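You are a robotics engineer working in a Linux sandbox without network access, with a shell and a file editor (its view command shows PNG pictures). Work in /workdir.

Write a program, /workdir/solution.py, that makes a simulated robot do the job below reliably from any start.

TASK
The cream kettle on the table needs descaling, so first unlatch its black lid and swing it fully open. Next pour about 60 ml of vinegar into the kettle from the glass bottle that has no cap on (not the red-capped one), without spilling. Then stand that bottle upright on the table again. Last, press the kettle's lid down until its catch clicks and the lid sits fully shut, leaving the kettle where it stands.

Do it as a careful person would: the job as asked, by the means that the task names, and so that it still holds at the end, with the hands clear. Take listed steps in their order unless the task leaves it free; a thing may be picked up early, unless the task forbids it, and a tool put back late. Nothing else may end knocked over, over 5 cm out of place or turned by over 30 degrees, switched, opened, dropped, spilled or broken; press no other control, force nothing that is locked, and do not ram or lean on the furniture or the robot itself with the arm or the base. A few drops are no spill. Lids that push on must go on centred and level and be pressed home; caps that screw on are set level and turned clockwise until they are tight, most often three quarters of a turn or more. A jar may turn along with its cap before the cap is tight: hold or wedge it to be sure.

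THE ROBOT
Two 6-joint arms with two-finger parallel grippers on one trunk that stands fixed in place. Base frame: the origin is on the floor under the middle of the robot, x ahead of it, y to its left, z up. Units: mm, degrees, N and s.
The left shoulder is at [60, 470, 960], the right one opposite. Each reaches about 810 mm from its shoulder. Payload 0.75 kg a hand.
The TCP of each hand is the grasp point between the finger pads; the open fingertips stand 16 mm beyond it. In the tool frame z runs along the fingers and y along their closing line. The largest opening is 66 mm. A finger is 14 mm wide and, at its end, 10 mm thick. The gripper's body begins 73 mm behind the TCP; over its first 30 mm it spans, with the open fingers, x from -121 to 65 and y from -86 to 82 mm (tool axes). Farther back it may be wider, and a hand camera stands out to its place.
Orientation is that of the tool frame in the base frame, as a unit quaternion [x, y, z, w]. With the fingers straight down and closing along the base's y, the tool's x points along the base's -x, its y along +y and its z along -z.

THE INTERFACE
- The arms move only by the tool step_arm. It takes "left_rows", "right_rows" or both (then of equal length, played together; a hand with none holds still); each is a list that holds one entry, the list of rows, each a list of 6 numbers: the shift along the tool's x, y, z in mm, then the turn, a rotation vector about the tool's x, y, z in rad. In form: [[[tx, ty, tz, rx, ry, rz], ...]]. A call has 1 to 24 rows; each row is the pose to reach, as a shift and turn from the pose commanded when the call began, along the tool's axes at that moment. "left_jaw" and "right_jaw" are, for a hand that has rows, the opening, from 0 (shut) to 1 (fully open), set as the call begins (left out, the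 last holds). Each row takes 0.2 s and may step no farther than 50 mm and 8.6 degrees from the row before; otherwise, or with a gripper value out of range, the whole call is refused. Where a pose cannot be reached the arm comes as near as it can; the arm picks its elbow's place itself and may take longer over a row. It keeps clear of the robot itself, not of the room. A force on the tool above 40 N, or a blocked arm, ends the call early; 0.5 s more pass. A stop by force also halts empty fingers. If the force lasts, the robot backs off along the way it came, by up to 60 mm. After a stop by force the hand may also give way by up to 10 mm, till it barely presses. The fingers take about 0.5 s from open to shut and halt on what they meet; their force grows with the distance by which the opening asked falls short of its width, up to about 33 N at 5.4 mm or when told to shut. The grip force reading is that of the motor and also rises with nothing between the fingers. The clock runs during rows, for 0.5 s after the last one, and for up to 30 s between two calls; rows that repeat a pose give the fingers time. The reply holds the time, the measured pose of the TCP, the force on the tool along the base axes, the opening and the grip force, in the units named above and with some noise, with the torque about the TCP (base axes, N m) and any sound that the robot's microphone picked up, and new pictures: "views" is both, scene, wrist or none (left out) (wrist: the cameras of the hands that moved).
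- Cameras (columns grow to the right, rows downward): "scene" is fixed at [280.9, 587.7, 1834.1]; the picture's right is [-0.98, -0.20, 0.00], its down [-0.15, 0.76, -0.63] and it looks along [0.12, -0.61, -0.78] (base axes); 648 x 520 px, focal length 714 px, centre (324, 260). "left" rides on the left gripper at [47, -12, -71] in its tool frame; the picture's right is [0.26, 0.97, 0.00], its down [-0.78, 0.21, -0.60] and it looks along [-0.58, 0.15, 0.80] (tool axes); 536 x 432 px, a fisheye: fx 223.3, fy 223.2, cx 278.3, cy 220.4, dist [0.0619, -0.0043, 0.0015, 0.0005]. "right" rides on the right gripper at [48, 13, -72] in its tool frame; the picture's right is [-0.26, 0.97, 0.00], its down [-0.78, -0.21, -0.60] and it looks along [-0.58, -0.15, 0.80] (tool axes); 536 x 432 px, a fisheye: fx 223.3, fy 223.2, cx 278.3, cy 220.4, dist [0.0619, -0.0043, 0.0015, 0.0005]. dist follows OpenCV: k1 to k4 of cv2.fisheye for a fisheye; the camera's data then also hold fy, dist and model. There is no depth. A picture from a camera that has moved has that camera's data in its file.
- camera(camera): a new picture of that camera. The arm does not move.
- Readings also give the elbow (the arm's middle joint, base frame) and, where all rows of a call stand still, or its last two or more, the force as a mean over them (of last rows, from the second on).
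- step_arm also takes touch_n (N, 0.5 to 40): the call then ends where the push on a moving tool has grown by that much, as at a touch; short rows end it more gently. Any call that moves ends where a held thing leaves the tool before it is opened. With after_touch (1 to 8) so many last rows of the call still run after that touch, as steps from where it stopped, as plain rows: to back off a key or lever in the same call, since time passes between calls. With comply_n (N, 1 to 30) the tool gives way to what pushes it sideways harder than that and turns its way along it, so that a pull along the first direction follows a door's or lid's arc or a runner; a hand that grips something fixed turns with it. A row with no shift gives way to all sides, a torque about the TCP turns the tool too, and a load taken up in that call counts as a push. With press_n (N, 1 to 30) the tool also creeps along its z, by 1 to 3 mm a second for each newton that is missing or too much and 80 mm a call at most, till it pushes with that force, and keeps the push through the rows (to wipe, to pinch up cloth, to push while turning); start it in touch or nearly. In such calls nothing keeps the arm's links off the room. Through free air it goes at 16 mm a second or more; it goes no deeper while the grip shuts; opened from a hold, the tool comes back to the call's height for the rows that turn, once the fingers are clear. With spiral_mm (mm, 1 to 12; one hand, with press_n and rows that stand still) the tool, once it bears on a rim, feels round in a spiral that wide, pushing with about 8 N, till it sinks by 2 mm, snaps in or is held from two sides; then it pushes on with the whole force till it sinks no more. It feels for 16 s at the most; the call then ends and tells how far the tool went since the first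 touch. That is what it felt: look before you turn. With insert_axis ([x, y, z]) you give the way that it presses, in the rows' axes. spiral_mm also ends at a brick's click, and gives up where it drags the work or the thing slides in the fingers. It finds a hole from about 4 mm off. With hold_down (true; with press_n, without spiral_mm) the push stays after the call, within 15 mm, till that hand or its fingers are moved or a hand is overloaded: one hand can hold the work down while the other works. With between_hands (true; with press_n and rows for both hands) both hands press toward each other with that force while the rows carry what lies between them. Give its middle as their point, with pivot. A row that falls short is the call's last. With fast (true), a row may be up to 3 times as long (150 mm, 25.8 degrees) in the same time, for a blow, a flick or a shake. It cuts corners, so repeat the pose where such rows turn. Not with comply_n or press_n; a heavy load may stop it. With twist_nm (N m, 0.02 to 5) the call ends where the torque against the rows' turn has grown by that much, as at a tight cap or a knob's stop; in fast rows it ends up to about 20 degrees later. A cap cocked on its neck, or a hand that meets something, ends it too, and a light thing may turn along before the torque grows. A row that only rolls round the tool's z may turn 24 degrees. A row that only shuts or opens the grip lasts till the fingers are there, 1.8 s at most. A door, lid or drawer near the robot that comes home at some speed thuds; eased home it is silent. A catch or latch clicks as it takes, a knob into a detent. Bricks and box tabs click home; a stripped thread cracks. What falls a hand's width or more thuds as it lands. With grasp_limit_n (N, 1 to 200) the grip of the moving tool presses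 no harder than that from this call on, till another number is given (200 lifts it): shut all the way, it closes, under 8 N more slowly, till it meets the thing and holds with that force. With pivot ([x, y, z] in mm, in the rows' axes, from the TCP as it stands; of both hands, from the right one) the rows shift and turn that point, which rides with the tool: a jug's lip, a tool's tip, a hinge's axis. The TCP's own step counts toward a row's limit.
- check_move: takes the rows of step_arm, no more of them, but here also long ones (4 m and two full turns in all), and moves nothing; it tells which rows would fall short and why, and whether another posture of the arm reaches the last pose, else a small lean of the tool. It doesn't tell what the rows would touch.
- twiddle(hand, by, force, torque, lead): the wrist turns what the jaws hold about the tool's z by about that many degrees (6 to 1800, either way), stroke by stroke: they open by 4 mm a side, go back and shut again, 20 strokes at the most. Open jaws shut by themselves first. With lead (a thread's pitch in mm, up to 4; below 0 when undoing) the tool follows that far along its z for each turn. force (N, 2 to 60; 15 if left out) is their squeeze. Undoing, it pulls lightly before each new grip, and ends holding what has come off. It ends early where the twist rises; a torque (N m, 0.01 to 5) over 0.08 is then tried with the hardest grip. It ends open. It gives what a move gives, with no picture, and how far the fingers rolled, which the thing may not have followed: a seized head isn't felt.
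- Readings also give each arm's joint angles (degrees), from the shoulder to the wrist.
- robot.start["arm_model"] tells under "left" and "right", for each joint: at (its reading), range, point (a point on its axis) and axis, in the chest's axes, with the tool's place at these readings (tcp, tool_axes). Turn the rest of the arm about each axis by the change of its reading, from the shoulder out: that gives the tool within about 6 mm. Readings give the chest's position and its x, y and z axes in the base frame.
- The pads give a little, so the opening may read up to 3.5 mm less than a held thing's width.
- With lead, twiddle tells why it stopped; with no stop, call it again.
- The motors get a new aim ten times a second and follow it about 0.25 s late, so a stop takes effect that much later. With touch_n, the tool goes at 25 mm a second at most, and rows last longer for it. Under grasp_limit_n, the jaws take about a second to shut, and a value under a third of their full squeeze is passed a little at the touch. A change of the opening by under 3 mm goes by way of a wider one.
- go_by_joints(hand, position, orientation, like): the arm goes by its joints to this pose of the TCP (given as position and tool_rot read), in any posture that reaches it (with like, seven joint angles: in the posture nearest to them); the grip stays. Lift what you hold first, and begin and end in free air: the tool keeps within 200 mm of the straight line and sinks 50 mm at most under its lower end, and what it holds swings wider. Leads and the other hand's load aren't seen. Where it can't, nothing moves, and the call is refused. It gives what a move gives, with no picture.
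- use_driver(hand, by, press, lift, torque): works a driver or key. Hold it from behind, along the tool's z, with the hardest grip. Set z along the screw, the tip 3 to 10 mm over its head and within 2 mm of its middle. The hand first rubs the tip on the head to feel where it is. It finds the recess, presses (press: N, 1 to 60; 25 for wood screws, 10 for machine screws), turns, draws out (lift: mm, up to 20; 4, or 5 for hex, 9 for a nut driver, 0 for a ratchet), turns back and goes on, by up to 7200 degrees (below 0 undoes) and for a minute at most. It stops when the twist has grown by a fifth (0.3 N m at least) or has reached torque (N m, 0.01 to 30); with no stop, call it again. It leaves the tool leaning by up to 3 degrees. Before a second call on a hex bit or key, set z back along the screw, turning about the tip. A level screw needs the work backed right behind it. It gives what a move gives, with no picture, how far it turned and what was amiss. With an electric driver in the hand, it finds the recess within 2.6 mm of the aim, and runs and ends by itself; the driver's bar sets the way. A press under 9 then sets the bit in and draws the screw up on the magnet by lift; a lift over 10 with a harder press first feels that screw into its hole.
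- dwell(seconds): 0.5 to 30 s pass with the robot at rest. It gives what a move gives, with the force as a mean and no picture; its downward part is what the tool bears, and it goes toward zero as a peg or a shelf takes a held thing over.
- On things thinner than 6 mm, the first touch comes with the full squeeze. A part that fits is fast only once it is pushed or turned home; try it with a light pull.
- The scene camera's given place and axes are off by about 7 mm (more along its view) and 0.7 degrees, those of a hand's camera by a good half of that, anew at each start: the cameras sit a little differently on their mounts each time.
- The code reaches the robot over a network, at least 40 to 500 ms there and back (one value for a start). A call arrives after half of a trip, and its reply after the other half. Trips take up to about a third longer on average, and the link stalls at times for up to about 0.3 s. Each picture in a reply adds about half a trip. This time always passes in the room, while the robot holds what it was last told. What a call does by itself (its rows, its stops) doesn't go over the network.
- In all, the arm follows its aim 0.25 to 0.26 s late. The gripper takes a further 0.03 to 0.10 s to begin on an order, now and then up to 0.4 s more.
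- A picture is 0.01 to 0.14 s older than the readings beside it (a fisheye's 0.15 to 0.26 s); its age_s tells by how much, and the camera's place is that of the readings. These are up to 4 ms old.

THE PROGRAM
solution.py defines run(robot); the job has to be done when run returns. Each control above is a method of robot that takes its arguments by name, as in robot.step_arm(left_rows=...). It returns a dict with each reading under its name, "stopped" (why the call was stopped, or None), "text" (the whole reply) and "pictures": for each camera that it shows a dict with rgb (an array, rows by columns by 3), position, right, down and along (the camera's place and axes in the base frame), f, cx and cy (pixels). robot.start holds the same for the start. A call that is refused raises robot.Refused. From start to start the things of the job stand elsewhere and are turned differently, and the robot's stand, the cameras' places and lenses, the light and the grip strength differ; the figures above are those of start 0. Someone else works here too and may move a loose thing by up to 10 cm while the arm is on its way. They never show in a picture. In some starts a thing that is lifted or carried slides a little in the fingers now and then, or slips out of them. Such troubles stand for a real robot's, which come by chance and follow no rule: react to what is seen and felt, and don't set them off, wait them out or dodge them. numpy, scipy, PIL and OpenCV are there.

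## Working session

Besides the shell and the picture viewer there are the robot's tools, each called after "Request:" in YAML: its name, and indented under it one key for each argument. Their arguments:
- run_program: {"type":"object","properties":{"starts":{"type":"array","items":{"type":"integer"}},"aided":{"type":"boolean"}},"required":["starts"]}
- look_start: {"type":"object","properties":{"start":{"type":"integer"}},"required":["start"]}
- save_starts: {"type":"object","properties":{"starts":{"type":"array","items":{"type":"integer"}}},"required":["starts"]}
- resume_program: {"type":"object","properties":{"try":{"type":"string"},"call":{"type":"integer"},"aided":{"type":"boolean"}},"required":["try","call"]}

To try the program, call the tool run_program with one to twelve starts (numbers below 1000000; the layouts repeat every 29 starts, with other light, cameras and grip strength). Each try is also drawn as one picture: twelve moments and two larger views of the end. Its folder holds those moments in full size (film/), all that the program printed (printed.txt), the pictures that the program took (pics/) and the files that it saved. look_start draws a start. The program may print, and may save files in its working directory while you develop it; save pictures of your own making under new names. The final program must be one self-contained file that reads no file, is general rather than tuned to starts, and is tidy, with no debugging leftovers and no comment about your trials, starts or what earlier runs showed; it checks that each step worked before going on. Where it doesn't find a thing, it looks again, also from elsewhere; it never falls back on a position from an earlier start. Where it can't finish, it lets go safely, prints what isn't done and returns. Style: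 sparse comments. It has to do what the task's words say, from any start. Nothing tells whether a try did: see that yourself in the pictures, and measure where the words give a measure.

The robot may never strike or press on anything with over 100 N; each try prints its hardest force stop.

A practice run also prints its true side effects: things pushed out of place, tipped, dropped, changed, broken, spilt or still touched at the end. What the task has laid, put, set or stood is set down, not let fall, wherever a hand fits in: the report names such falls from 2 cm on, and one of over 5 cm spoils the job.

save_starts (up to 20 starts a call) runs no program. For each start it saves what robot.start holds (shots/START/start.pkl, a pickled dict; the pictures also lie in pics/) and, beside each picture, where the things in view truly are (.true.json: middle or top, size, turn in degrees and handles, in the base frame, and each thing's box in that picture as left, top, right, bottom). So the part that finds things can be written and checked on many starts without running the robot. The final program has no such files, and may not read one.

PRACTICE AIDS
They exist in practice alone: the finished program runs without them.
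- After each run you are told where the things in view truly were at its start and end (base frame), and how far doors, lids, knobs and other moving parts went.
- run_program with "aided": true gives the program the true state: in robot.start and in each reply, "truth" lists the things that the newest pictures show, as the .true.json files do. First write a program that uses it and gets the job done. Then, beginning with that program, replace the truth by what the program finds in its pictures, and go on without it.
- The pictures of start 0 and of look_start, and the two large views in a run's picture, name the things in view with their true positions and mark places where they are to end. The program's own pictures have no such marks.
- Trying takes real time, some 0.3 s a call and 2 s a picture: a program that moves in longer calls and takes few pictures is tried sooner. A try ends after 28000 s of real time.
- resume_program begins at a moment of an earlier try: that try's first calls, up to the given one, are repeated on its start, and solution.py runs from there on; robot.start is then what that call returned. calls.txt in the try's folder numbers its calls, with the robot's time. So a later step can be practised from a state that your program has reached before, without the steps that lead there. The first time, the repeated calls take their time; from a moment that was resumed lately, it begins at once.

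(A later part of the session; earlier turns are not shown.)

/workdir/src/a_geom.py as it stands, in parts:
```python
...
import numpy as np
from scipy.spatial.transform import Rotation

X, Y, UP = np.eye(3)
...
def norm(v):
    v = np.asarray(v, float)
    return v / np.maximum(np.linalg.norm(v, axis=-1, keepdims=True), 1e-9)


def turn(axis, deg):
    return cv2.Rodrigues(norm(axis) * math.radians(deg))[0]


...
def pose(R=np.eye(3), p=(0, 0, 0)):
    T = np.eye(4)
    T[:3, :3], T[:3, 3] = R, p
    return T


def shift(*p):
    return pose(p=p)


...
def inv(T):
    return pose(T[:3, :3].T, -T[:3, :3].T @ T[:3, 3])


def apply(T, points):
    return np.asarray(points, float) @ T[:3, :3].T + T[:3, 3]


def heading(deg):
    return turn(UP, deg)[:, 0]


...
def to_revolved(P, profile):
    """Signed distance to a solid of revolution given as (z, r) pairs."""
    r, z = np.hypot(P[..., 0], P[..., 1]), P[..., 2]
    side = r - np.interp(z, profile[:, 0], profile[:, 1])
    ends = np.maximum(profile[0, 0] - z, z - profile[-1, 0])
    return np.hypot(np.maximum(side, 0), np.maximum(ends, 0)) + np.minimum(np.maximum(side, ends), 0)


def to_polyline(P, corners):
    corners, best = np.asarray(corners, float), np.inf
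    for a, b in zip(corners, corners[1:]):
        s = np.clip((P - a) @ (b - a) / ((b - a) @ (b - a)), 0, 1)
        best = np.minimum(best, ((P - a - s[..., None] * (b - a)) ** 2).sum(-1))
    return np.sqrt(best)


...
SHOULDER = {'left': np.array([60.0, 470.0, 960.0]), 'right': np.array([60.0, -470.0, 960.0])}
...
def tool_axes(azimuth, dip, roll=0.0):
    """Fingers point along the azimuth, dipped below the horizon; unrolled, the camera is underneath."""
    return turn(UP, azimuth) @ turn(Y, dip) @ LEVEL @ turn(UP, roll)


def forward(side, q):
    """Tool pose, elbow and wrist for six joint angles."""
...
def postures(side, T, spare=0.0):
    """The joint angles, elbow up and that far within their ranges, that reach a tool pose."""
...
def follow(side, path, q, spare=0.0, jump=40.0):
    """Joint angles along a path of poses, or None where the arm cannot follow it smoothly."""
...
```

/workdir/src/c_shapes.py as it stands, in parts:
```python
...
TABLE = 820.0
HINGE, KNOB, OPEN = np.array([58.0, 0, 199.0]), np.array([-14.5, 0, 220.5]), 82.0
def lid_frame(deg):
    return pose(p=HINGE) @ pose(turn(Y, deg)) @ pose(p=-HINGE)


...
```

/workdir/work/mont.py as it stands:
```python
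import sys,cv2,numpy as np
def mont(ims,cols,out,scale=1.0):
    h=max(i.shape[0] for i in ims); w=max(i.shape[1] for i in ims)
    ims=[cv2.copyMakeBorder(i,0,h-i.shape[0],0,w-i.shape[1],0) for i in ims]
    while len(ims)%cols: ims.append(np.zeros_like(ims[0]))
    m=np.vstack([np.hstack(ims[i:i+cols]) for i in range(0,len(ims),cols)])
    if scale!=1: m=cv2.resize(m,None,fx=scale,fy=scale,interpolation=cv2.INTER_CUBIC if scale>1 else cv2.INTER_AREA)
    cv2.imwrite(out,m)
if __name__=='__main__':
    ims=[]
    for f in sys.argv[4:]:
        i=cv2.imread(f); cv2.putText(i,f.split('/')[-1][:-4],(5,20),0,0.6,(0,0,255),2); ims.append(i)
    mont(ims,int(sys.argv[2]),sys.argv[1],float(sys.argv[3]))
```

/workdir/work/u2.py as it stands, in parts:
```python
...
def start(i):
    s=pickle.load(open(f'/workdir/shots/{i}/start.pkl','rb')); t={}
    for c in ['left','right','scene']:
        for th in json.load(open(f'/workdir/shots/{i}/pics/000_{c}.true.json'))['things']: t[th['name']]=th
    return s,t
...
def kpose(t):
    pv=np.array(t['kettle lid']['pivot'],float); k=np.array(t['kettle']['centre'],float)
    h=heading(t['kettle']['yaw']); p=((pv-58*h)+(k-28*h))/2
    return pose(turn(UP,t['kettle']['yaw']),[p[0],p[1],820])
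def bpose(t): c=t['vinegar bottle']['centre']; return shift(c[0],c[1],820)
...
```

View /workdir/work/m0.png

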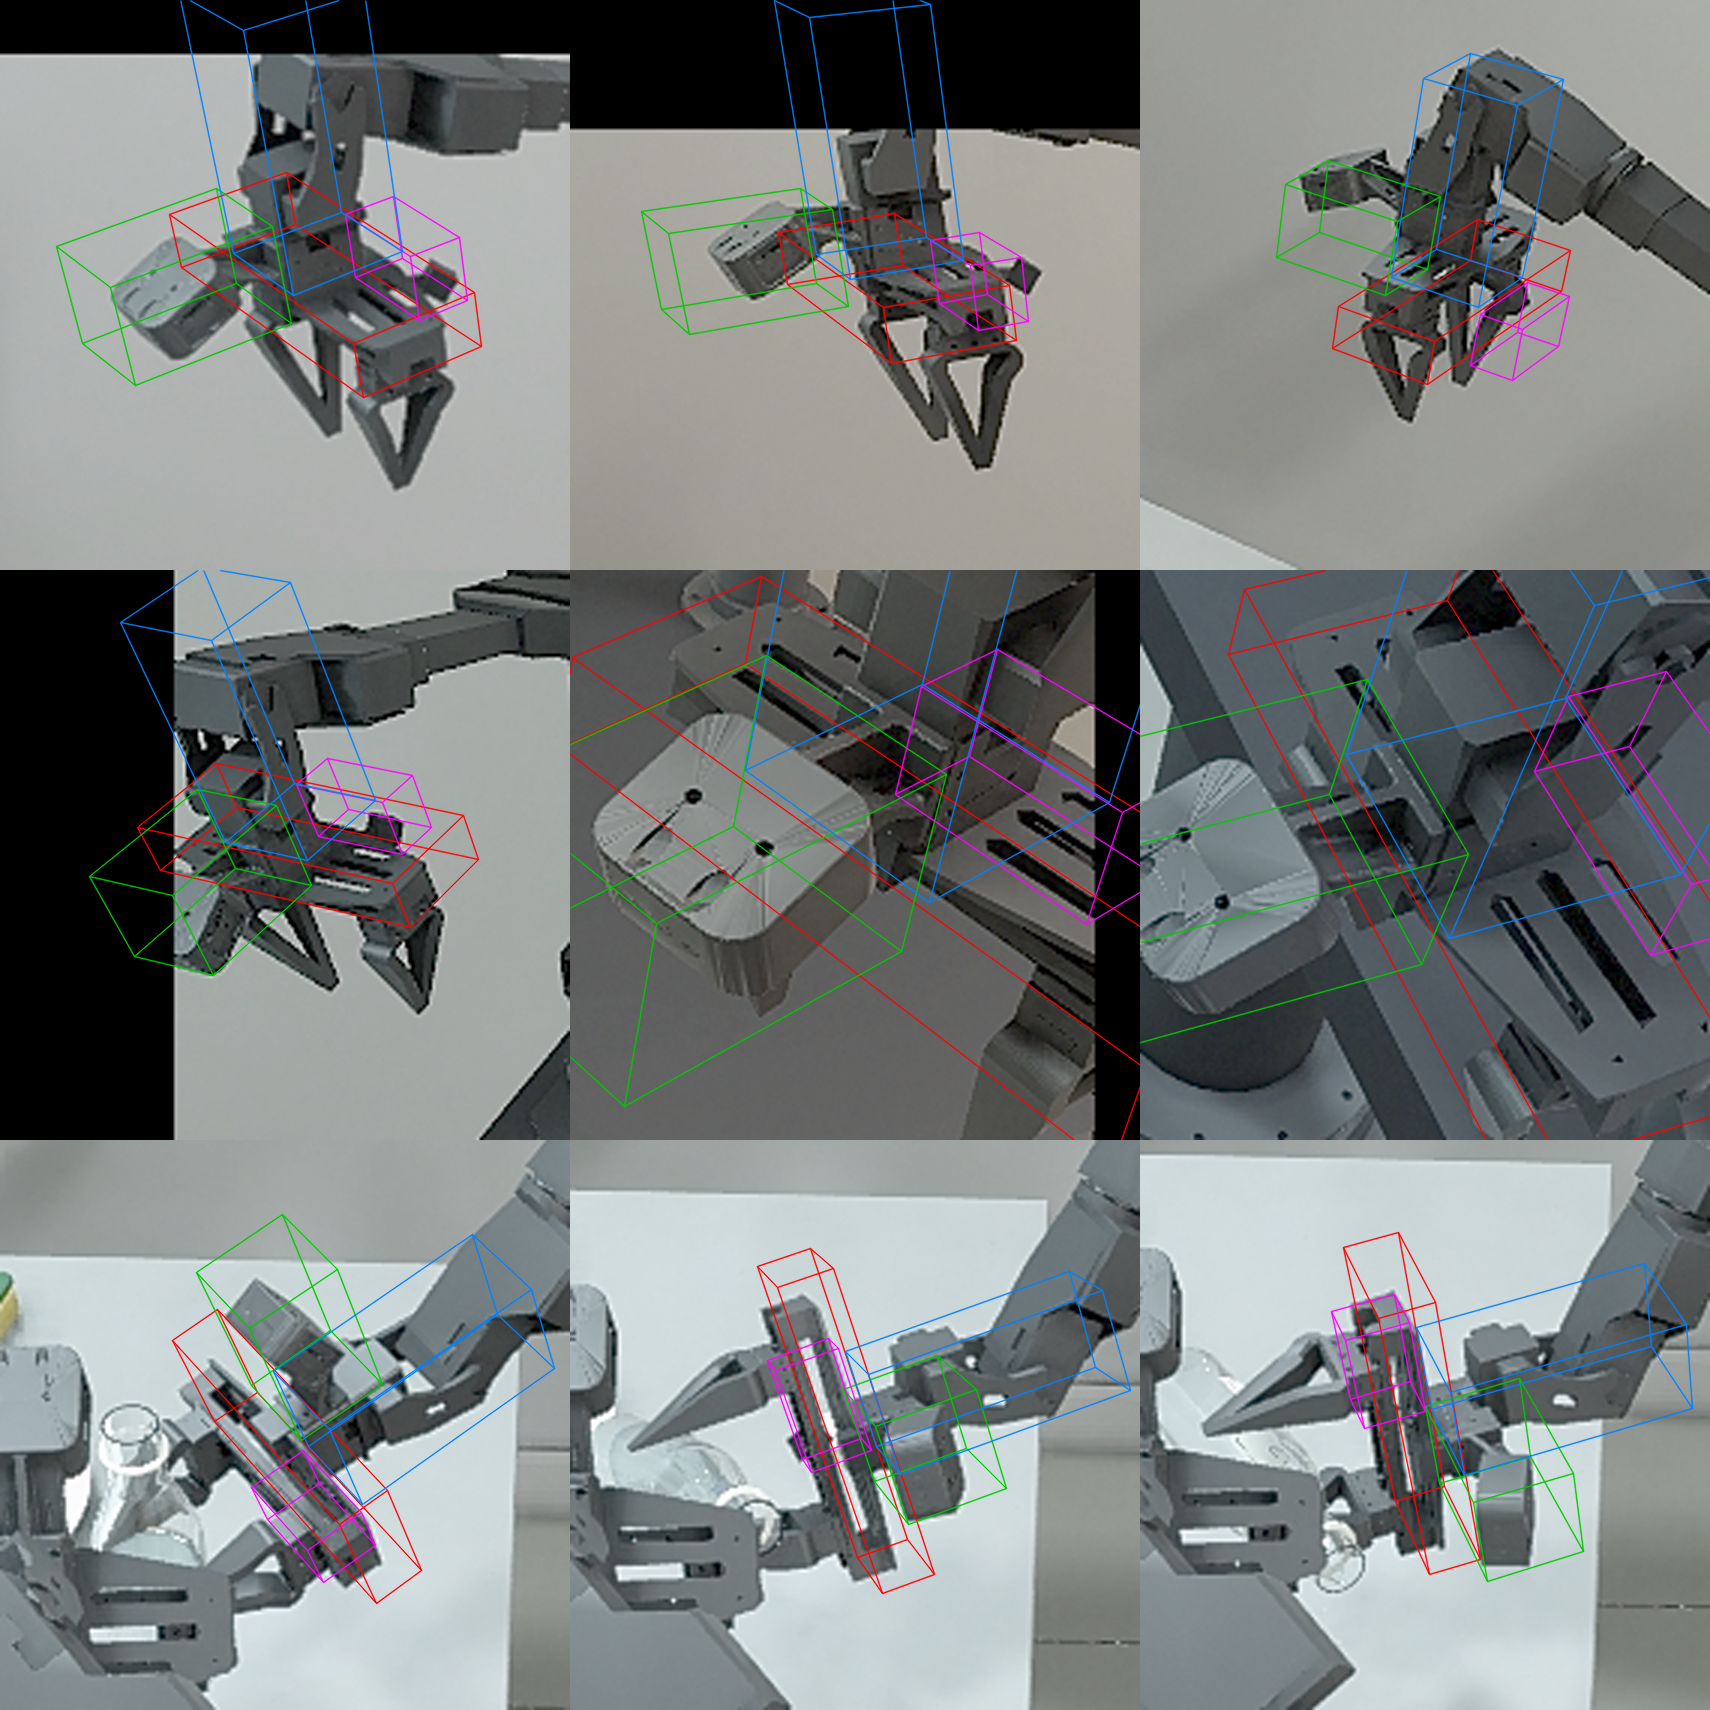

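```bash
cd /workdir && cat > src/f_world.py <<'E'


# ---- Keeping clear ----

def block(lo, hi, step=20):
    axes = [np.linspace(a, b, math.ceil((b - a) / step) + 1) for a, b in zip(lo, hi)]
    P = np.stack(np.meshgrid(*axes, indexing='ij'), -1).reshape(-1, 3)
    return P[((P == lo) | (P == hi)).sum(1) > 1]


def balls(points, radius=0.0):
    return np.column_stack([points, np.broadcast_to(radius, len(points))])


def carried(T, S):
    return balls(apply(T, S[:, :3]), S[:, 3])


def finger_balls(opening):
    return balls([[3 + k * (5.2 + 0.3 * (16 - max(z, -40))), s * (opening / 2 + out * (6 + 0.3 * (16 - z))), z]
                  for z in (16, 4, -10, -25, -40, -60) for k in (-1, 1) for s in (-1, 1) for out in (0, 1)])


PALM = balls(np.vstack([block((-30, -86, -103), (30, 86, -73)), block((30, -30, -100), (65, 30, -64)),
                        block((-121, -22, -125), (-75, 22, -76)), block((-75, -14, -135), (-30, 14, -100))]))
POT = np.array([[0, 79], [30, 79], [190, 60], [196, 60.0]])
DOME = np.array([[194, 59], [199, 58], [204.5, 45], [207.6, 30], [209, 15.0]])
GLASS = np.array([[0, 29], [105, 29], [150, 14], [183, 16.0]])
GLASS_BALLS = balls(np.outer([15, 45, 75, 100, 125, 150, 171], UP), [31, 31, 31, 30, 25, 16, 17])


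def limbs(side, q):
    """The tool's pose, and balls round the upper arm, the forearm and the wrist."""
    T, elbow, wrist = forward(side, q)
    chain = [np.linspace(SHOULDER[side], elbow, 6)[1:], np.linspace(elbow, wrist, 8)[1:],
             apply(T, [[0, 0, -165], [0, 0, -130]])]
    return T, balls(np.vstack(chain), 42.0)


def whole_arm(side, q, opening=66.0):
    T, links = limbs(side, q)
    return np.vstack([links, carried(T, PALM[::3]), carried(T, finger_balls(opening)[::3])])


def between(S, others):
    return (cdist(S[:, :3], others[:, :3]) - S[:, 3:] - others[:, 3]).min()


def to_pot(P):
    handle = to_polyline(P, [[55, 0, 180], [108, 0, 177], [121, 0, 160], [126, 0, 65], [107, 0, 45], [75, 0, 37]]) - 13
    spout = to_polyline(P, [[-45, -25, 186], [-73, 0, 188], [-45, 25, 186]]) - 9
    switch = to_polyline(P, [[35, -66, 22], [56, -106, 22]]) - 18
    return np.min([to_revolved(P, POT), handle, spout, switch], 0)


class World:
    """Where the things stand, and how much room they leave."""

    def __init__(self, kettle, bottle):
        self.kettle, self.bottle, self.lid, self.load = kettle, bottle, 0.0, None

    def room(self, S, lid=None, ignore=()):
        P, d = S[:, :3], [np.full(len(S), 200.0)]
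        if 'table' not in ignore:
            far = max(self.kettle[0, 3], self.bottle[0, 3]) + 130
            d += [P[:, 2] - TABLE - 15 * (P[:, 0] < 220), np.maximum(far - P[:, 0], P[:, 2] - TABLE - 130), P[:, 0] + 100]
        if self.load is None and 'bottle' not in ignore:
            d.append(to_revolved(apply(inv(self.bottle), P), GLASS))
        d, P = np.min(d, 0), apply(inv(self.kettle), P)
        near = np.linalg.norm(P - [20, 0, 160], axis=1) < 300
        on_lid = apply(inv(lid_frame(self.lid if lid is None else lid)), P[near])
        parts = [d[near], to_pot(P[near])]
        if 'lid' not in ignore:
            parts += [np.maximum(to_revolved(on_lid, DOME), -43 - on_lid[:, 0]), np.linalg.norm(on_lid - KNOB, axis=1) - 12]
        d[near] = np.min(parts, 0)
        return (d - S[:, 3]).min()

    def arm_room(self, side, q, others=None, lid=None, fingers=66.0):
        """The room round an arm and its load; without a finger opening, the fingers are left out."""
        T, links = limbs(side, q)
        palm = carried(T, PALM)
        S = [links, palm] + ([carried(T, finger_balls(fingers))] if fingers else [])
        if self.load is not None and self.load[0] == side:
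            S.append(carried(T @ self.load[1], GLASS_BALLS))
        S = np.vstack(S)
        own = between(palm, links[:11]) + 15
        return min(self.room(S, lid), own if own < 15 else 200, 200 if others is None else between(S, others) - 15)
E
sed -i 's/^from scipy.spatial.transform import Rotation/from scipy.spatial.distance import cdist\nfrom scipy.spatial.transform import Rotation/' src/a_geom.py
cd work && cat > t_pour.py <<'E'
from u2 import *
print(len(PALM))
def pour_pose(K,al,psi,H,dip,t,h=85,off=18):
    G=pose(tool_axes(psi,dip),[0,0,h])@shift(-3,0,4)
    out=heading(al); c=K[:3,3]+out*(off+183-h)+UP*H
    back=max(0,1-t/70)
    B=pose(turn(UP,al)@turn(Y,-t),c+back*(30*out+15*UP))@shift(0,0,-h)
    return B@G,G
for i in range(29):
    s,t=start(i); K=kpose(t); W=World(K,bpose(t)); W.lid=82; res=[]; t0=time.time()
    for al in range(0,360,10):
      for psi in (-105,-90,-75,-60,-45,45,60,75,90,105):
        for dip in (5,15):
          for H in (235,250,270,290,310,330,350):
            path=[pour_pose(K,al,psi,H,dip,a)[0] for a in (90,75,60,45,30,15,0)]
            reach=606-max(np.linalg.norm(T[:3,3]-200*T[:3,2]-SHOULDER['right']) for T in path)
            if reach<12: break
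            W.load=('right',inv(pour_pose(K,al,psi,H,dip,0)[1]))
            ok=False
            for q in postures('right',path[0],5):
                qs=follow('right',path,q,5,45)
                if qs is None or np.abs(qs[:,4]).min()<10: continue
                r=200
                for q in qs:
                    r=min(r,W.arm_room('right',q,fingers=58))
                    if r<16: break
                if r>=16: ok=True; res.append((H+0.6*abs(abs(psi)-90),H,(al-int(t['kettle']['yaw']))%360,psi,dip,round(reach),round(r)))
            if ok: break
    res.sort(); print(i,K[:2,3].round(),int(t['kettle']['yaw']),len(res),[r[1:] for r in res[:3]],'side',[r[1:] for r in res if abs(r[3])==90][:1],round(time.time()-t0),flush=True)
E
python3 t_pour.py
```

```text
132
0 [501.  96.] -82 25 [(310, 242, -105, 5, 51, 24), (310, 262, -105, 5, 49, 19), (310, 272, -105, 5, 36, 19)] side [(330, 262, -90, 5, 64, 23)] 9
1 [380. 167.] -103 21 [(310, 263, -105, 5, 35, 19), (310, 273, -105, 5, 53, 19), (330, 283, -90, 5, 73, 16)] side [(330, 283, -90, 5, 73, 16)] 10
2 [357. 127.] 55 200 [(235, 85, -90, 5, 46, 17), (235, 95, -90, 5, 83, 17), (235, 265, 90, 5, 135, 17)] side [(235, 85, -90, 5, 46, 17)] 14
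3 [403. 156.] 120 91 [(235, 90, -90, 5, 54, 17), (235, 90, -90, 5, 54, 17), (235, 90, -105, 5, 42, 17)] side [(235, 90, -90, 5, 54, 17)] 8
4 [395.  22.] 72 285 [(235, 88, -90, 5, 202, 17), (235, 268, 90, 5, 107, 17), (235, 98, -105, 5, 195, 17)] side [(235, 88, -90, 5, 202, 17)] 18
5 [382. 124.] -123 36 [(310, 83, 105, 5, 82, 17), (310, 93, 105, 5, 49, 20), (310, 93, 105, 5, 49, 20)] side [(330, 263, -90, 5, 17, 23)] 16
6 [397. 114.] -102 41 [(310, 252, -105, 5, 44, 20), (310, 252, -105, 5, 44, 20), (310, 262, -105, 5, 79, 19)] side [(330, 82, 90, 5, 23, 21)] 14
7 [451.  47.] -119 46 [(310, 89, 105, 5, 35, 19), (310, 89, 105, 5, 35, 19), (310, 259, -105, 5, 54, 19)] side [(330, 89, 90, 5, 56, 23)] 15
8 [425.  63.] -82 61 [(310, 262, -105, 5, 117, 19), (310, 272, -105, 5, 106, 19), (330, 262, -90, 5, 133, 23)] side [(330, 262, -90, 5, 133, 23)] 15
9 [370. 110.] 81 211 [(235, 89, -90, 5, 152, 17), (235, 89, -90, 5, 152, 17), (235, 269, 90, 5, 36, 17)] side [(235, 89, -90, 5, 152, 17)] 14
10 [358.  25.] -58 109 [(250, 168, -90, 5, 19, 17), (250, 178, -90, 5, 59, 19), (250, 188, -90, 5, 100, 19)] side [(250, 168, -90, 5, 19, 17)] 16
11 [542.  34.] 137 70 [(250, 173, 90, 5, 82, 19), (250, 183, 90, 5, 50, 19), (250, 193, 90, 5, 13, 17)] side [(250, 173, 90, 5, 82, 19)] 9
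12 [412. 117.] -96 37 [(310, 246, -105, 5, 38, 22), (310, 246, -105, 5, 38, 22), (310, 256, -105, 5, 72, 19)] side [(330, 266, -90, 5, 98, 23)] 10
13 [415. 104.] -94 40 [(310, 244, -105, 5, 50, 23), (310, 244, -105, 5, 50, 23), (310, 254, -105, 5, 82, 19)] side [(330, 264, -90, 5, 107, 24)] 14
14 [428. 118.] 84 149 [(235, 86, -90, 5, 119, 17), (235, 86, -90, 5, 119, 17), (235, 96, -90, 5, 118, 17)] side [(235, 86, -90, 5, 119, 17)] 12
15 [475. 104.] -71 33 [(310, 251, -105, 5, 59, 20), (310, 261, -105, 5, 48, 19), (310, 271, -105, 5, 29, 19)] side [(330, 261, -90, 5, 62, 23)] 11
16 [318. 120.] -87 58 [(310, 237, -105, 5, 42, 22), (310, 237, -105, 5, 42, 22), (310, 277, -105, 5, 119, 17)] side [(330, 77, 90, 5, 36, 16)] 16
17 [476. 114.] 58 111 [(235, 92, -90, 5, 66, 17), (235, 272, 90, 5, 30, 17), (235, 92, -105, 15, 36, 17)] side [(235, 92, -90, 5, 66, 17)] 8
18 [412. -21.] -13 199 [(235, 263, 90, 5, 149, 16), (235, 263, 90, 5, 149, 16), (235, 273, 90, 5, 181, 17)] side [(235, 263, 90, 5, 149, 16)] 19
19 [475.  78.] 77 160 [(235, 93, -90, 5, 126, 17), (235, 93, -90, 5, 126, 17), (235, 263, 90, 5, 13, 16)] side [(235, 93, -90, 5, 126, 17)] 11
20 [403. 122.] 139 97 [(235, 91, -90, 5, 15, 17), (250, 171, 90, 5, 124, 19), (250, 171, 90, 5, 124, 19)] side [(235, 91, -90, 5, 15, 17)] 11
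21 [293.  64.] 77 287 [(235, 93, -90, 5, 213, 17), (235, 263, 90, 5, 160, 16), (235, 273, 90, 5, 122, 17)] side [(235, 93, -90, 5, 213, 17)] 15
22 [434.  35.] -79 69 [(310, 189, -75, 5, 14, 18), (310, 259, -105, 5, 131, 19), (310, 269, -105, 5, 119, 19)] side [(330, 259, -90, 5, 147, 19)] 11
23 [438. 122.] -132 23 [(310, 92, 105, 5, 47, 19), (330, 52, 105, 5, 43, 16), (330, 62, 105, 5, 55, 17)] side [(350, 72, 90, 5, 75, 20)] 11
24 [382. 170.] -23 50 [(250, 173, -90, 5, 35, 18), (270, 183, -105, 5, 46, 25), (310, 183, -75, 5, 44, 23)] side [(250, 173, -90, 5, 35, 18)] 9
25 [370.  63.] 15 230 [(235, 265, 90, 5, 169, 17), (235, 265, 90, 5, 169, 17), (235, 275, 90, 5, 186, 17)] side [(235, 265, 90, 5, 169, 17)] 16
26 [478.  91.] -39 64 [(250, 169, -90, 5, 13, 17), (250, 179, -90, 5, 50, 19), (250, 189, -90, 5, 81, 19)] side [(250, 169, -90, 5, 13, 17)] 7
27 [466.  96.] -13 107 [(235, 263, 90, 5, 23, 16), (235, 273, 90, 5, 55, 17), (235, 273, 90, 5, 55, 17)] side [(235, 263, 90, 5, 23, 16)] 7
28 [391.  49.] 79 277 [(235, 91, -90, 5, 195, 17), (235, 91, -90, 5, 195, 17), (235, 271, 90, 5, 56, 17)] side [(235, 91, -90, 5, 195, 17)] 14
```

```bash
cd /workdir && grep -v "knob in" runs/008_start9/printed.txt | cut -c1-230 | sed -n 1,50p
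```

```text
#1 FIT  Kettle merit 0.65 share 0.66 support 99 x [-0.1 -1.8 -6.8 -0.2  0.3 -0.2 -0.   0.1  0.  -0. ] setting -0.0 lid -0.0 [375.0, 137.0, 918.0] 81.0 0 [455.0, -178.0, 911.0] 0
#2 run left 14 at [ 379.7  124.6 1129.8] err [-0.9  1.   2.6] [-0.27 -0.5   0.21  0.71 -0.15 -0.41] trim [ 0.2  0.3 -0.1 -0.4  0.1  0.2] F [-12.7  12.6 -10. ] open 66.2
#3 FIT  Kettle merit 0.54 share 0.56 support 65 x [  8.3   3.1   4.1   1.7   2.7  -0.4  -9.2 -14.6   0.    0. ] setting 0.0 lid -0.0 [375.0, 137.0, 918.0] 81.0 0 [455.0, -178.0, 911.0] 0
#4 run left 3 at [ 367.4   88.1 1090.8] err [ 0.8 -0.9 -0.3] [-0.17  0.54 -0.86  0.42  0.6  -0.33] trim [ 0.3 -0.   0.4 -0.7 -0.3  0.4] F [ 13.6 -14.6   9.2] open 50.0
#5 FIT  Kettle merit 0.55 share 0.61 support 45 x [-1.8  1.2  0.1 -0.3  0.3  0.3 -0.   0.   0.   0. ] setting 0.0 lid -0.0 [375.0, 137.0, 918.0] 81.0 0 [455.0, -178.0, 911.0] 0
#6 run left 1 at [ 365.    85.9 1076.3] err [-0.5 -0.9 -2. ] [-0.23  0.09  0.21  0.3  -0.25  0.1 ] trim [ 0.4 -0.1  0.3 -0.9 -0.1  0.4] F [ 15.7 -16.6   8.3] open 50.0
#7 run left 1 at [ 364.5   85.9 1077.9] err [-1.  -0.9 -0.4] [-0.07 -0.03  0.17 -0.21 -0.17  0.23] trim [ 0.5 -0.1  0.2 -0.7 -0.   0.2] F [ 13.8 -15.1   7. ] open 50.0
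#8 FIT  Kettle merit 0.52 share 0.62 support 42 x [-0.9  0.3  0.7 -0.   0.2 -0.1 -0.   0.  -0.   0. ] setting 0.0 lid -0.0 [375.0, 137.0, 918.0] 81.0 0 [455.0, -178.0, 911.0] 0
#9 run left 3 at [ 365.    82.7 1060.6] err [0.2 1.7 2.8] [ 0.19 -0.32 -0.03 -0.1   0.23  0.2 ] trim [ 0.3  0.1  0.2 -0.7 -0.2  0.1] F [ 1.6 -0.6  1.1] open 50.0
#10 run left 1 at [ 365.2   81.4 1057.7] err [ 0.4  0.4 -0.1] [ 0.14 -0.03  0.1  -0.21 -0.06  0.24] trim [ 0.2  0.1  0.1 -0.5 -0.1 -0. ] F [-0.3  0.5  4.4] open 50.0
#11 FIT  Kettle merit 0.37 share 0.52 support 25 x [-1.3  0.8 -1.   0.3  0.2 -0.5 -0.   0.  -0.  -0. ] setting 0.0 lid -0.0 [375.0, 137.0, 918.0] 81.0 0 [455.0, -178.0, 911.0] 0
#12 run left 1 at [ 364.8   82.1 1052. ] err [ 0.6  0.  -4.4] [ 0.09  0.23  0.47 -0.11 -0.4  -0.37] trim [ 0.2  0.  -0.2 -0.5  0.1  0.2] F [ 14.7 -14.3   6.3] open 50.0
#13 run left 1 at [ 364.7   83.4 1057.4] err [0.5 1.3 1. ] [ 0.03 -0.08 -0.14  0.33  0.28 -0.15] trim [ 0.2  0.1 -0.1 -0.7 -0.   0.3] F [ 4.9 -6.  -2. ] open 50.0
#14 run left 1 at [ 364.4   83.1 1057.8] err [0.2 1.  1.4] [-0.03 -0.14 -0.11  0.34  0.2  -0.13] trim [ 0.2  0.1 -0.  -0.9 -0.2  0.4] F [ 4.1 -3.3 -1.6] open 50.0
#15 run left 1 at [ 363.4   81.5 1058.5] err [-0.8 -0.6  2.1] [-0.04 -0.16 -0.11 -0.18  0.05  0.24] trim [ 0.2  0.2  0.1 -0.8 -0.2  0.2] F [-1.1 -0.5 -1.7] open 50.0
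#16 run left 1 at [ 364.3   81.  1058.4] err [ 0.1 -1.1  2. ] [-0.05 -0.14 -0.1  -0.06 -0.24  0.1 ] trim [ 0.3  0.3  0.1 -0.7 -0.   0.2] F [ 4.  -3.3  5.1] open 50.0
#17 run left 1 at [ 363.9   81.6 1057.3] err [-0.3 -0.5  0.9] [-0.03 -0.12  0.05 -0.08 -0.15  0.29] trim [ 0.3  0.4  0.1 -0.7  0.  -0. ] F [-2.   1.5  1.9] open 50.0
#19 FIT shut Kettle merit 0.37 share 0.54 support 24 x [-0.2 -0.5  0.5 -0.1  0.2  0.   0.   0.   0.   0. ] setting 0.0 lid -0.0 [375.0, 137.0, 918.0] 81.0 0 [455.0, -178.0, 911.0] 0
#20 run left 3 at [ 364.7   84.5 1061.1] err [-0.4 -2.1 -3.1] [-0.2   0.58 -0.32  0.01  0.19 -0.29] trim [ 0.4  0.   0.3 -0.7 -0.1  0.2] F [ 14.5 -16.    6.4] open 22.4
#21 run left 3 at [ 365.9   90.4 1070.7] err [ 0.2 -1.1 -0.5] [-0.06  0.27 -0.29 -0.04  0.11 -0.41] trim [ 0.4 -0.1  0.5 -0.7 -0.1  0.4] F [ 15.7 -16.4   5.6] open 22.4
#22 run left 3 at [ 367.    97.6 1078.8] err [0.7 0.4 1.3] [ 0.14 -0.29  0.32 -0.28 -0.47 -0.08] trim [ 0.3  0.1  0.3 -0.5  0.2  0.4] F [ 15.4 -13.3   6.2] open 22.4
#23 FIT arc18 Kettle merit 0.31 share 0.47 support 24 x [-1.  -1.2  3.8  0.8 -1.3 -0.2  0.   0.   0.  -1.7] setting 16.9 lid 15.0 [374.0, 138.0, 918.0] 81.0 0 [455.0, -178.0, 911.0] 0
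#24 run left 3 at [ 367.6  105.9 1086.5] err [-0.9 -0.5  0.6] [-0.03 -0.17  0.25 -0.32 -0.21 -0.04] trim [ 0.4  0.2  0.1 -0.3  0.3  0.5] F [ 15.2 -12.4   6.6] open 22.4
#25 run left 3 at [ 369.4  112.8 1091.9] err [ 0.2 -0.4  0.9] [ 0.02  0.06 -0.17 -0.12  0.11 -0.09] trim [ 0.4  0.1  0.2 -0.2  0.2  0.5] F [ 13.1 -12.1   5.9] open 22.4
#26 run left 3 at [ 370.5  120.8 1096.5] err [0.4 0.3 1.1] [-0.09 -0.28  0.04  0.39 -0.41 -0.39] trim [ 0.4  0.3  0.2 -0.5  0.5  0.8] F [ 15.1 -10.4   5.6] open 22.4
#27 FIT arc37 Kettle merit 0.27 share 0.44 support 22 x [-0.9 -2.1  4.   0.1 -0.8  0.7  0.   0.   0.  -0.5] setting 35.0 lid 32.8 [374.0, 138.0, 918.0] 81.0 1 [455.0, -178.0, 911.0] 0
#28 run left 3 at [ 373.7  132.9 1102.9] err [0.2 1.3 2.1] [ 0.28 -0.23  0.17 -0.51  0.13  0.85] trim [ 0.2  0.4  0.1 -0.2  0.4  0.3] F [16.3 -9.3  4. ] open 22.3
#29 run left 3 at [ 376.1  139.9 1104.7] err [1.6 0.2 1.1] [ 0.09  0.09 -0.37  0.15  0.01 -0.1 ] trim [ 0.2  0.4  0.3 -0.2  0.4  0.3] F [13.8 -8.1  3. ] open 22.3
#30 run left 3 at [ 376.9  150.6 1106.3] err [1.3 2.7 0.8] [ 0.41 -0.17 -0.01  0.19  0.13  0.03] trim [-0.1  0.5  0.3 -0.4  0.3  0.3] F [ 9.3 -5.2  3.9] open 22.3
#31 FIT arc55 Kettle merit 0.32 share 0.54 support 26 x [-1.5 -2.7  3.8  0.  -0.3  0.5  0.   0.  -0.   1.4] setting 54.9 lid 55.0 [373.0, 137.0, 918.0] 80.0 0 [455.0, -178.0, 911.0] 0
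#32 run left 3 at [ 379.6  160.2 1106.4] err [-0.2  0.1 -0.1] [-0.   -0.12  0.22 -0.15 -0.13  0.21] trim [-0.1  0.5  0.2 -0.3  0.4  0.2] F [ 2.2 -2.5  6.2] open 22.3
#33 run left 3 at [ 381.1  168.4 1105.8] err [ 0.1 -0.2 -0.8] [-0.02  0.11 -0.18  0.33  0.   -0.19] trim [-0.1  0.5  0.3 -0.5  0.4  0.3] F [ 2.8 -3.3  5.7] open 22.3
#34 FIT arc68 Kettle merit 0.35 share 0.59 support 28 x [-2.7 -1.2  1.2  0.1 -0.2  0.3  0.   0.   0.  -0.3] setting 67.0 lid 67.1 [374.0, 137.0, 918.0] 81.0 0 [455.0, -178.0, 911.0] 0
#35 HEARD ['heard: click']
#36 run left 5 at [ 383.4  202.  1105.4] err [-1.4 -1.1 -3.1] [-0.2   0.22  0.51 -0.26  0.04  0.23] trim [ 0.1  0.4 -0.  -0.3  0.4  0.1] F [12.2 -4.2 -2.2] open 50.3
#38 lid now {'name': 'kettle lid', 'centre': [368.0, 110.0, 1019.0], 'handles': [[366.0, 94.0, 1042.0]], 'moves': 'turns', 'axis': [-0.99, 0.16, 0.0], 'pivot': [379.0, 167.0, 1019.0], 'now': -0.0, 'shut_open': [0.0, 82.0]}
#39 run left 20 at [ 374.5  106.6 1094.7] err [ 0.2  0.4 -0.8] [-0.11  0.41 -0.58  0.38  0.71  0.11] trim [ 0.1  0.1  0.3 -0.5 -0.1  0.1] F [-13.8  13.2 -10.8] open 50.3
#40 FIT  Kettle merit 0.55 share 0.58 support 59 x [15.   8.1 -4.2  0.2  1.6 -1.5 -0.  -0.  -0.  -0. ] setting -0.0 lid -0.0 [374.0, 137.0, 918.0] 81.0 0 [455.0, -178.0, 911.0] 0
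#41 run left 1 at [ 364.2   91.1 1087.4] err [ 0.4  0.6 -3.5] [-0.05  0.52 -0.28  0.33  0.59 -0.11] trim [ 0.2 -0.2  0.5 -0.7 -0.4  0.1] F [ 16.  -16.1   8.9] open 50.3
#42 run left 1 at [ 363.2   90.2 1089.7] err [-0.6 -0.3 -1.2] [-0.05 -0.25  0.63 -0.07 -0.57  0.02] trim [ 0.2 -0.1  0.1 -0.7 -0.1  0.1] F [ 14.9 -16.3   8. ] open 50.3
#43 FIT  Kettle merit 0.55 share 0.62 support 47 x [-0.6  0.1  0.6 -0.4  0.4 -0.   0.   0.  -0.   0. ] setting 0.0 lid -0.0 [374.0, 137.0, 918.0] 81.0 0 [455.0, -178.0, 911.0] 0
#44 run left 1 at [ 363.1   87.9 1082.9] err [-0.5  0.6  4. ] [ 0.01 -0.36 -0.18 -0.01  0.13  0.01] trim [ 0.2  0.2  0.2 -0.7 -0.2  0.1] F [ 6.5 -5.7  7.8] open 50.3
#45 run left 1 at [ 363.6   86.3 1076.5] err [ 0.  -1.  -2.4] [-0.1   0.24  0.07  0.04 -0.16 -0.05] trim [ 0.2  0.   0.2 -0.7 -0.1  0.2] F [-5.5  6.9 -3.4] open 50.3
#46 run left 1 at [ 362.9   86.7 1077.3] err [-0.7 -0.6 -1.6] [-0.08  0.19 -0.02 -0.06  0.11 -0.01] trim [ 0.3 -0.1  0.2 -0.7 -0.1  0.2] F [ 2.8 -3.9  0.8] open 50.3
#47 run left 1 at [ 363.3   86.6 1077.6] err [-0.3 -0.7 -1.3] [-0.05  0.19 -0.06 -0.09  0.05  0.12] trim [ 0.3 -0.2  0.2 -0.6 -0.2  0.1] F [ 11.2 -11.3   5.7] open 50.3
#48 FIT  Kettle merit 0.51 share 0.59 support 41 x [-0.4  0.3 -0.1  0.2 -0.2  0.2 -0.   0.   0.   0. ] setting 0.0 lid -0.0 [374.0, 137.0, 918.0] 81.0 0 [455.0, -178.0, 911.0] 0
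#49 run left 3 at [ 363.8   82.3 1058.8] err [0.9 1.3 1.1] [ 0.2  -0.22  0.14 -0.04 -0.09  0.08] trim [ 0.2 -0.1  0.1 -0.6 -0.1  0. ] F [ 7.3 -6.6  6. ] open 50.3
#50 run left 1 at [ 363.5   81.8 1057.4] err [ 0.6  0.8 -0.3] [ 0.12 -0.12  0.24 -0.   -0.19 -0.06] trim [ 0.1 -0.  -0.  -0.6 -0.   0.1] F [-10.8  12.2  -6.9] open 50.3
#51 FIT  Kettle merit 0.37 share 0.52 support 25 x [-1.3  0.7 -0.5  0.2  0.5 -0.5 -0.   0.  -0.  -0. ] setting 0.0 lid -0.0 [374.0, 137.0, 918.0] 81.0 0 [455.0, -178.0, 911.0] 0
#52 run left 1 at [ 363.    81.4 1054.5] err [ 0.6 -0.7 -2.2] [-0.11  0.43 -0.3   0.26  0.18 -0.33] trim [ 0.2 -0.3  0.2 -0.7 -0.1  0.3] F [ 15.6 -15.    6.8] open 50.3
```

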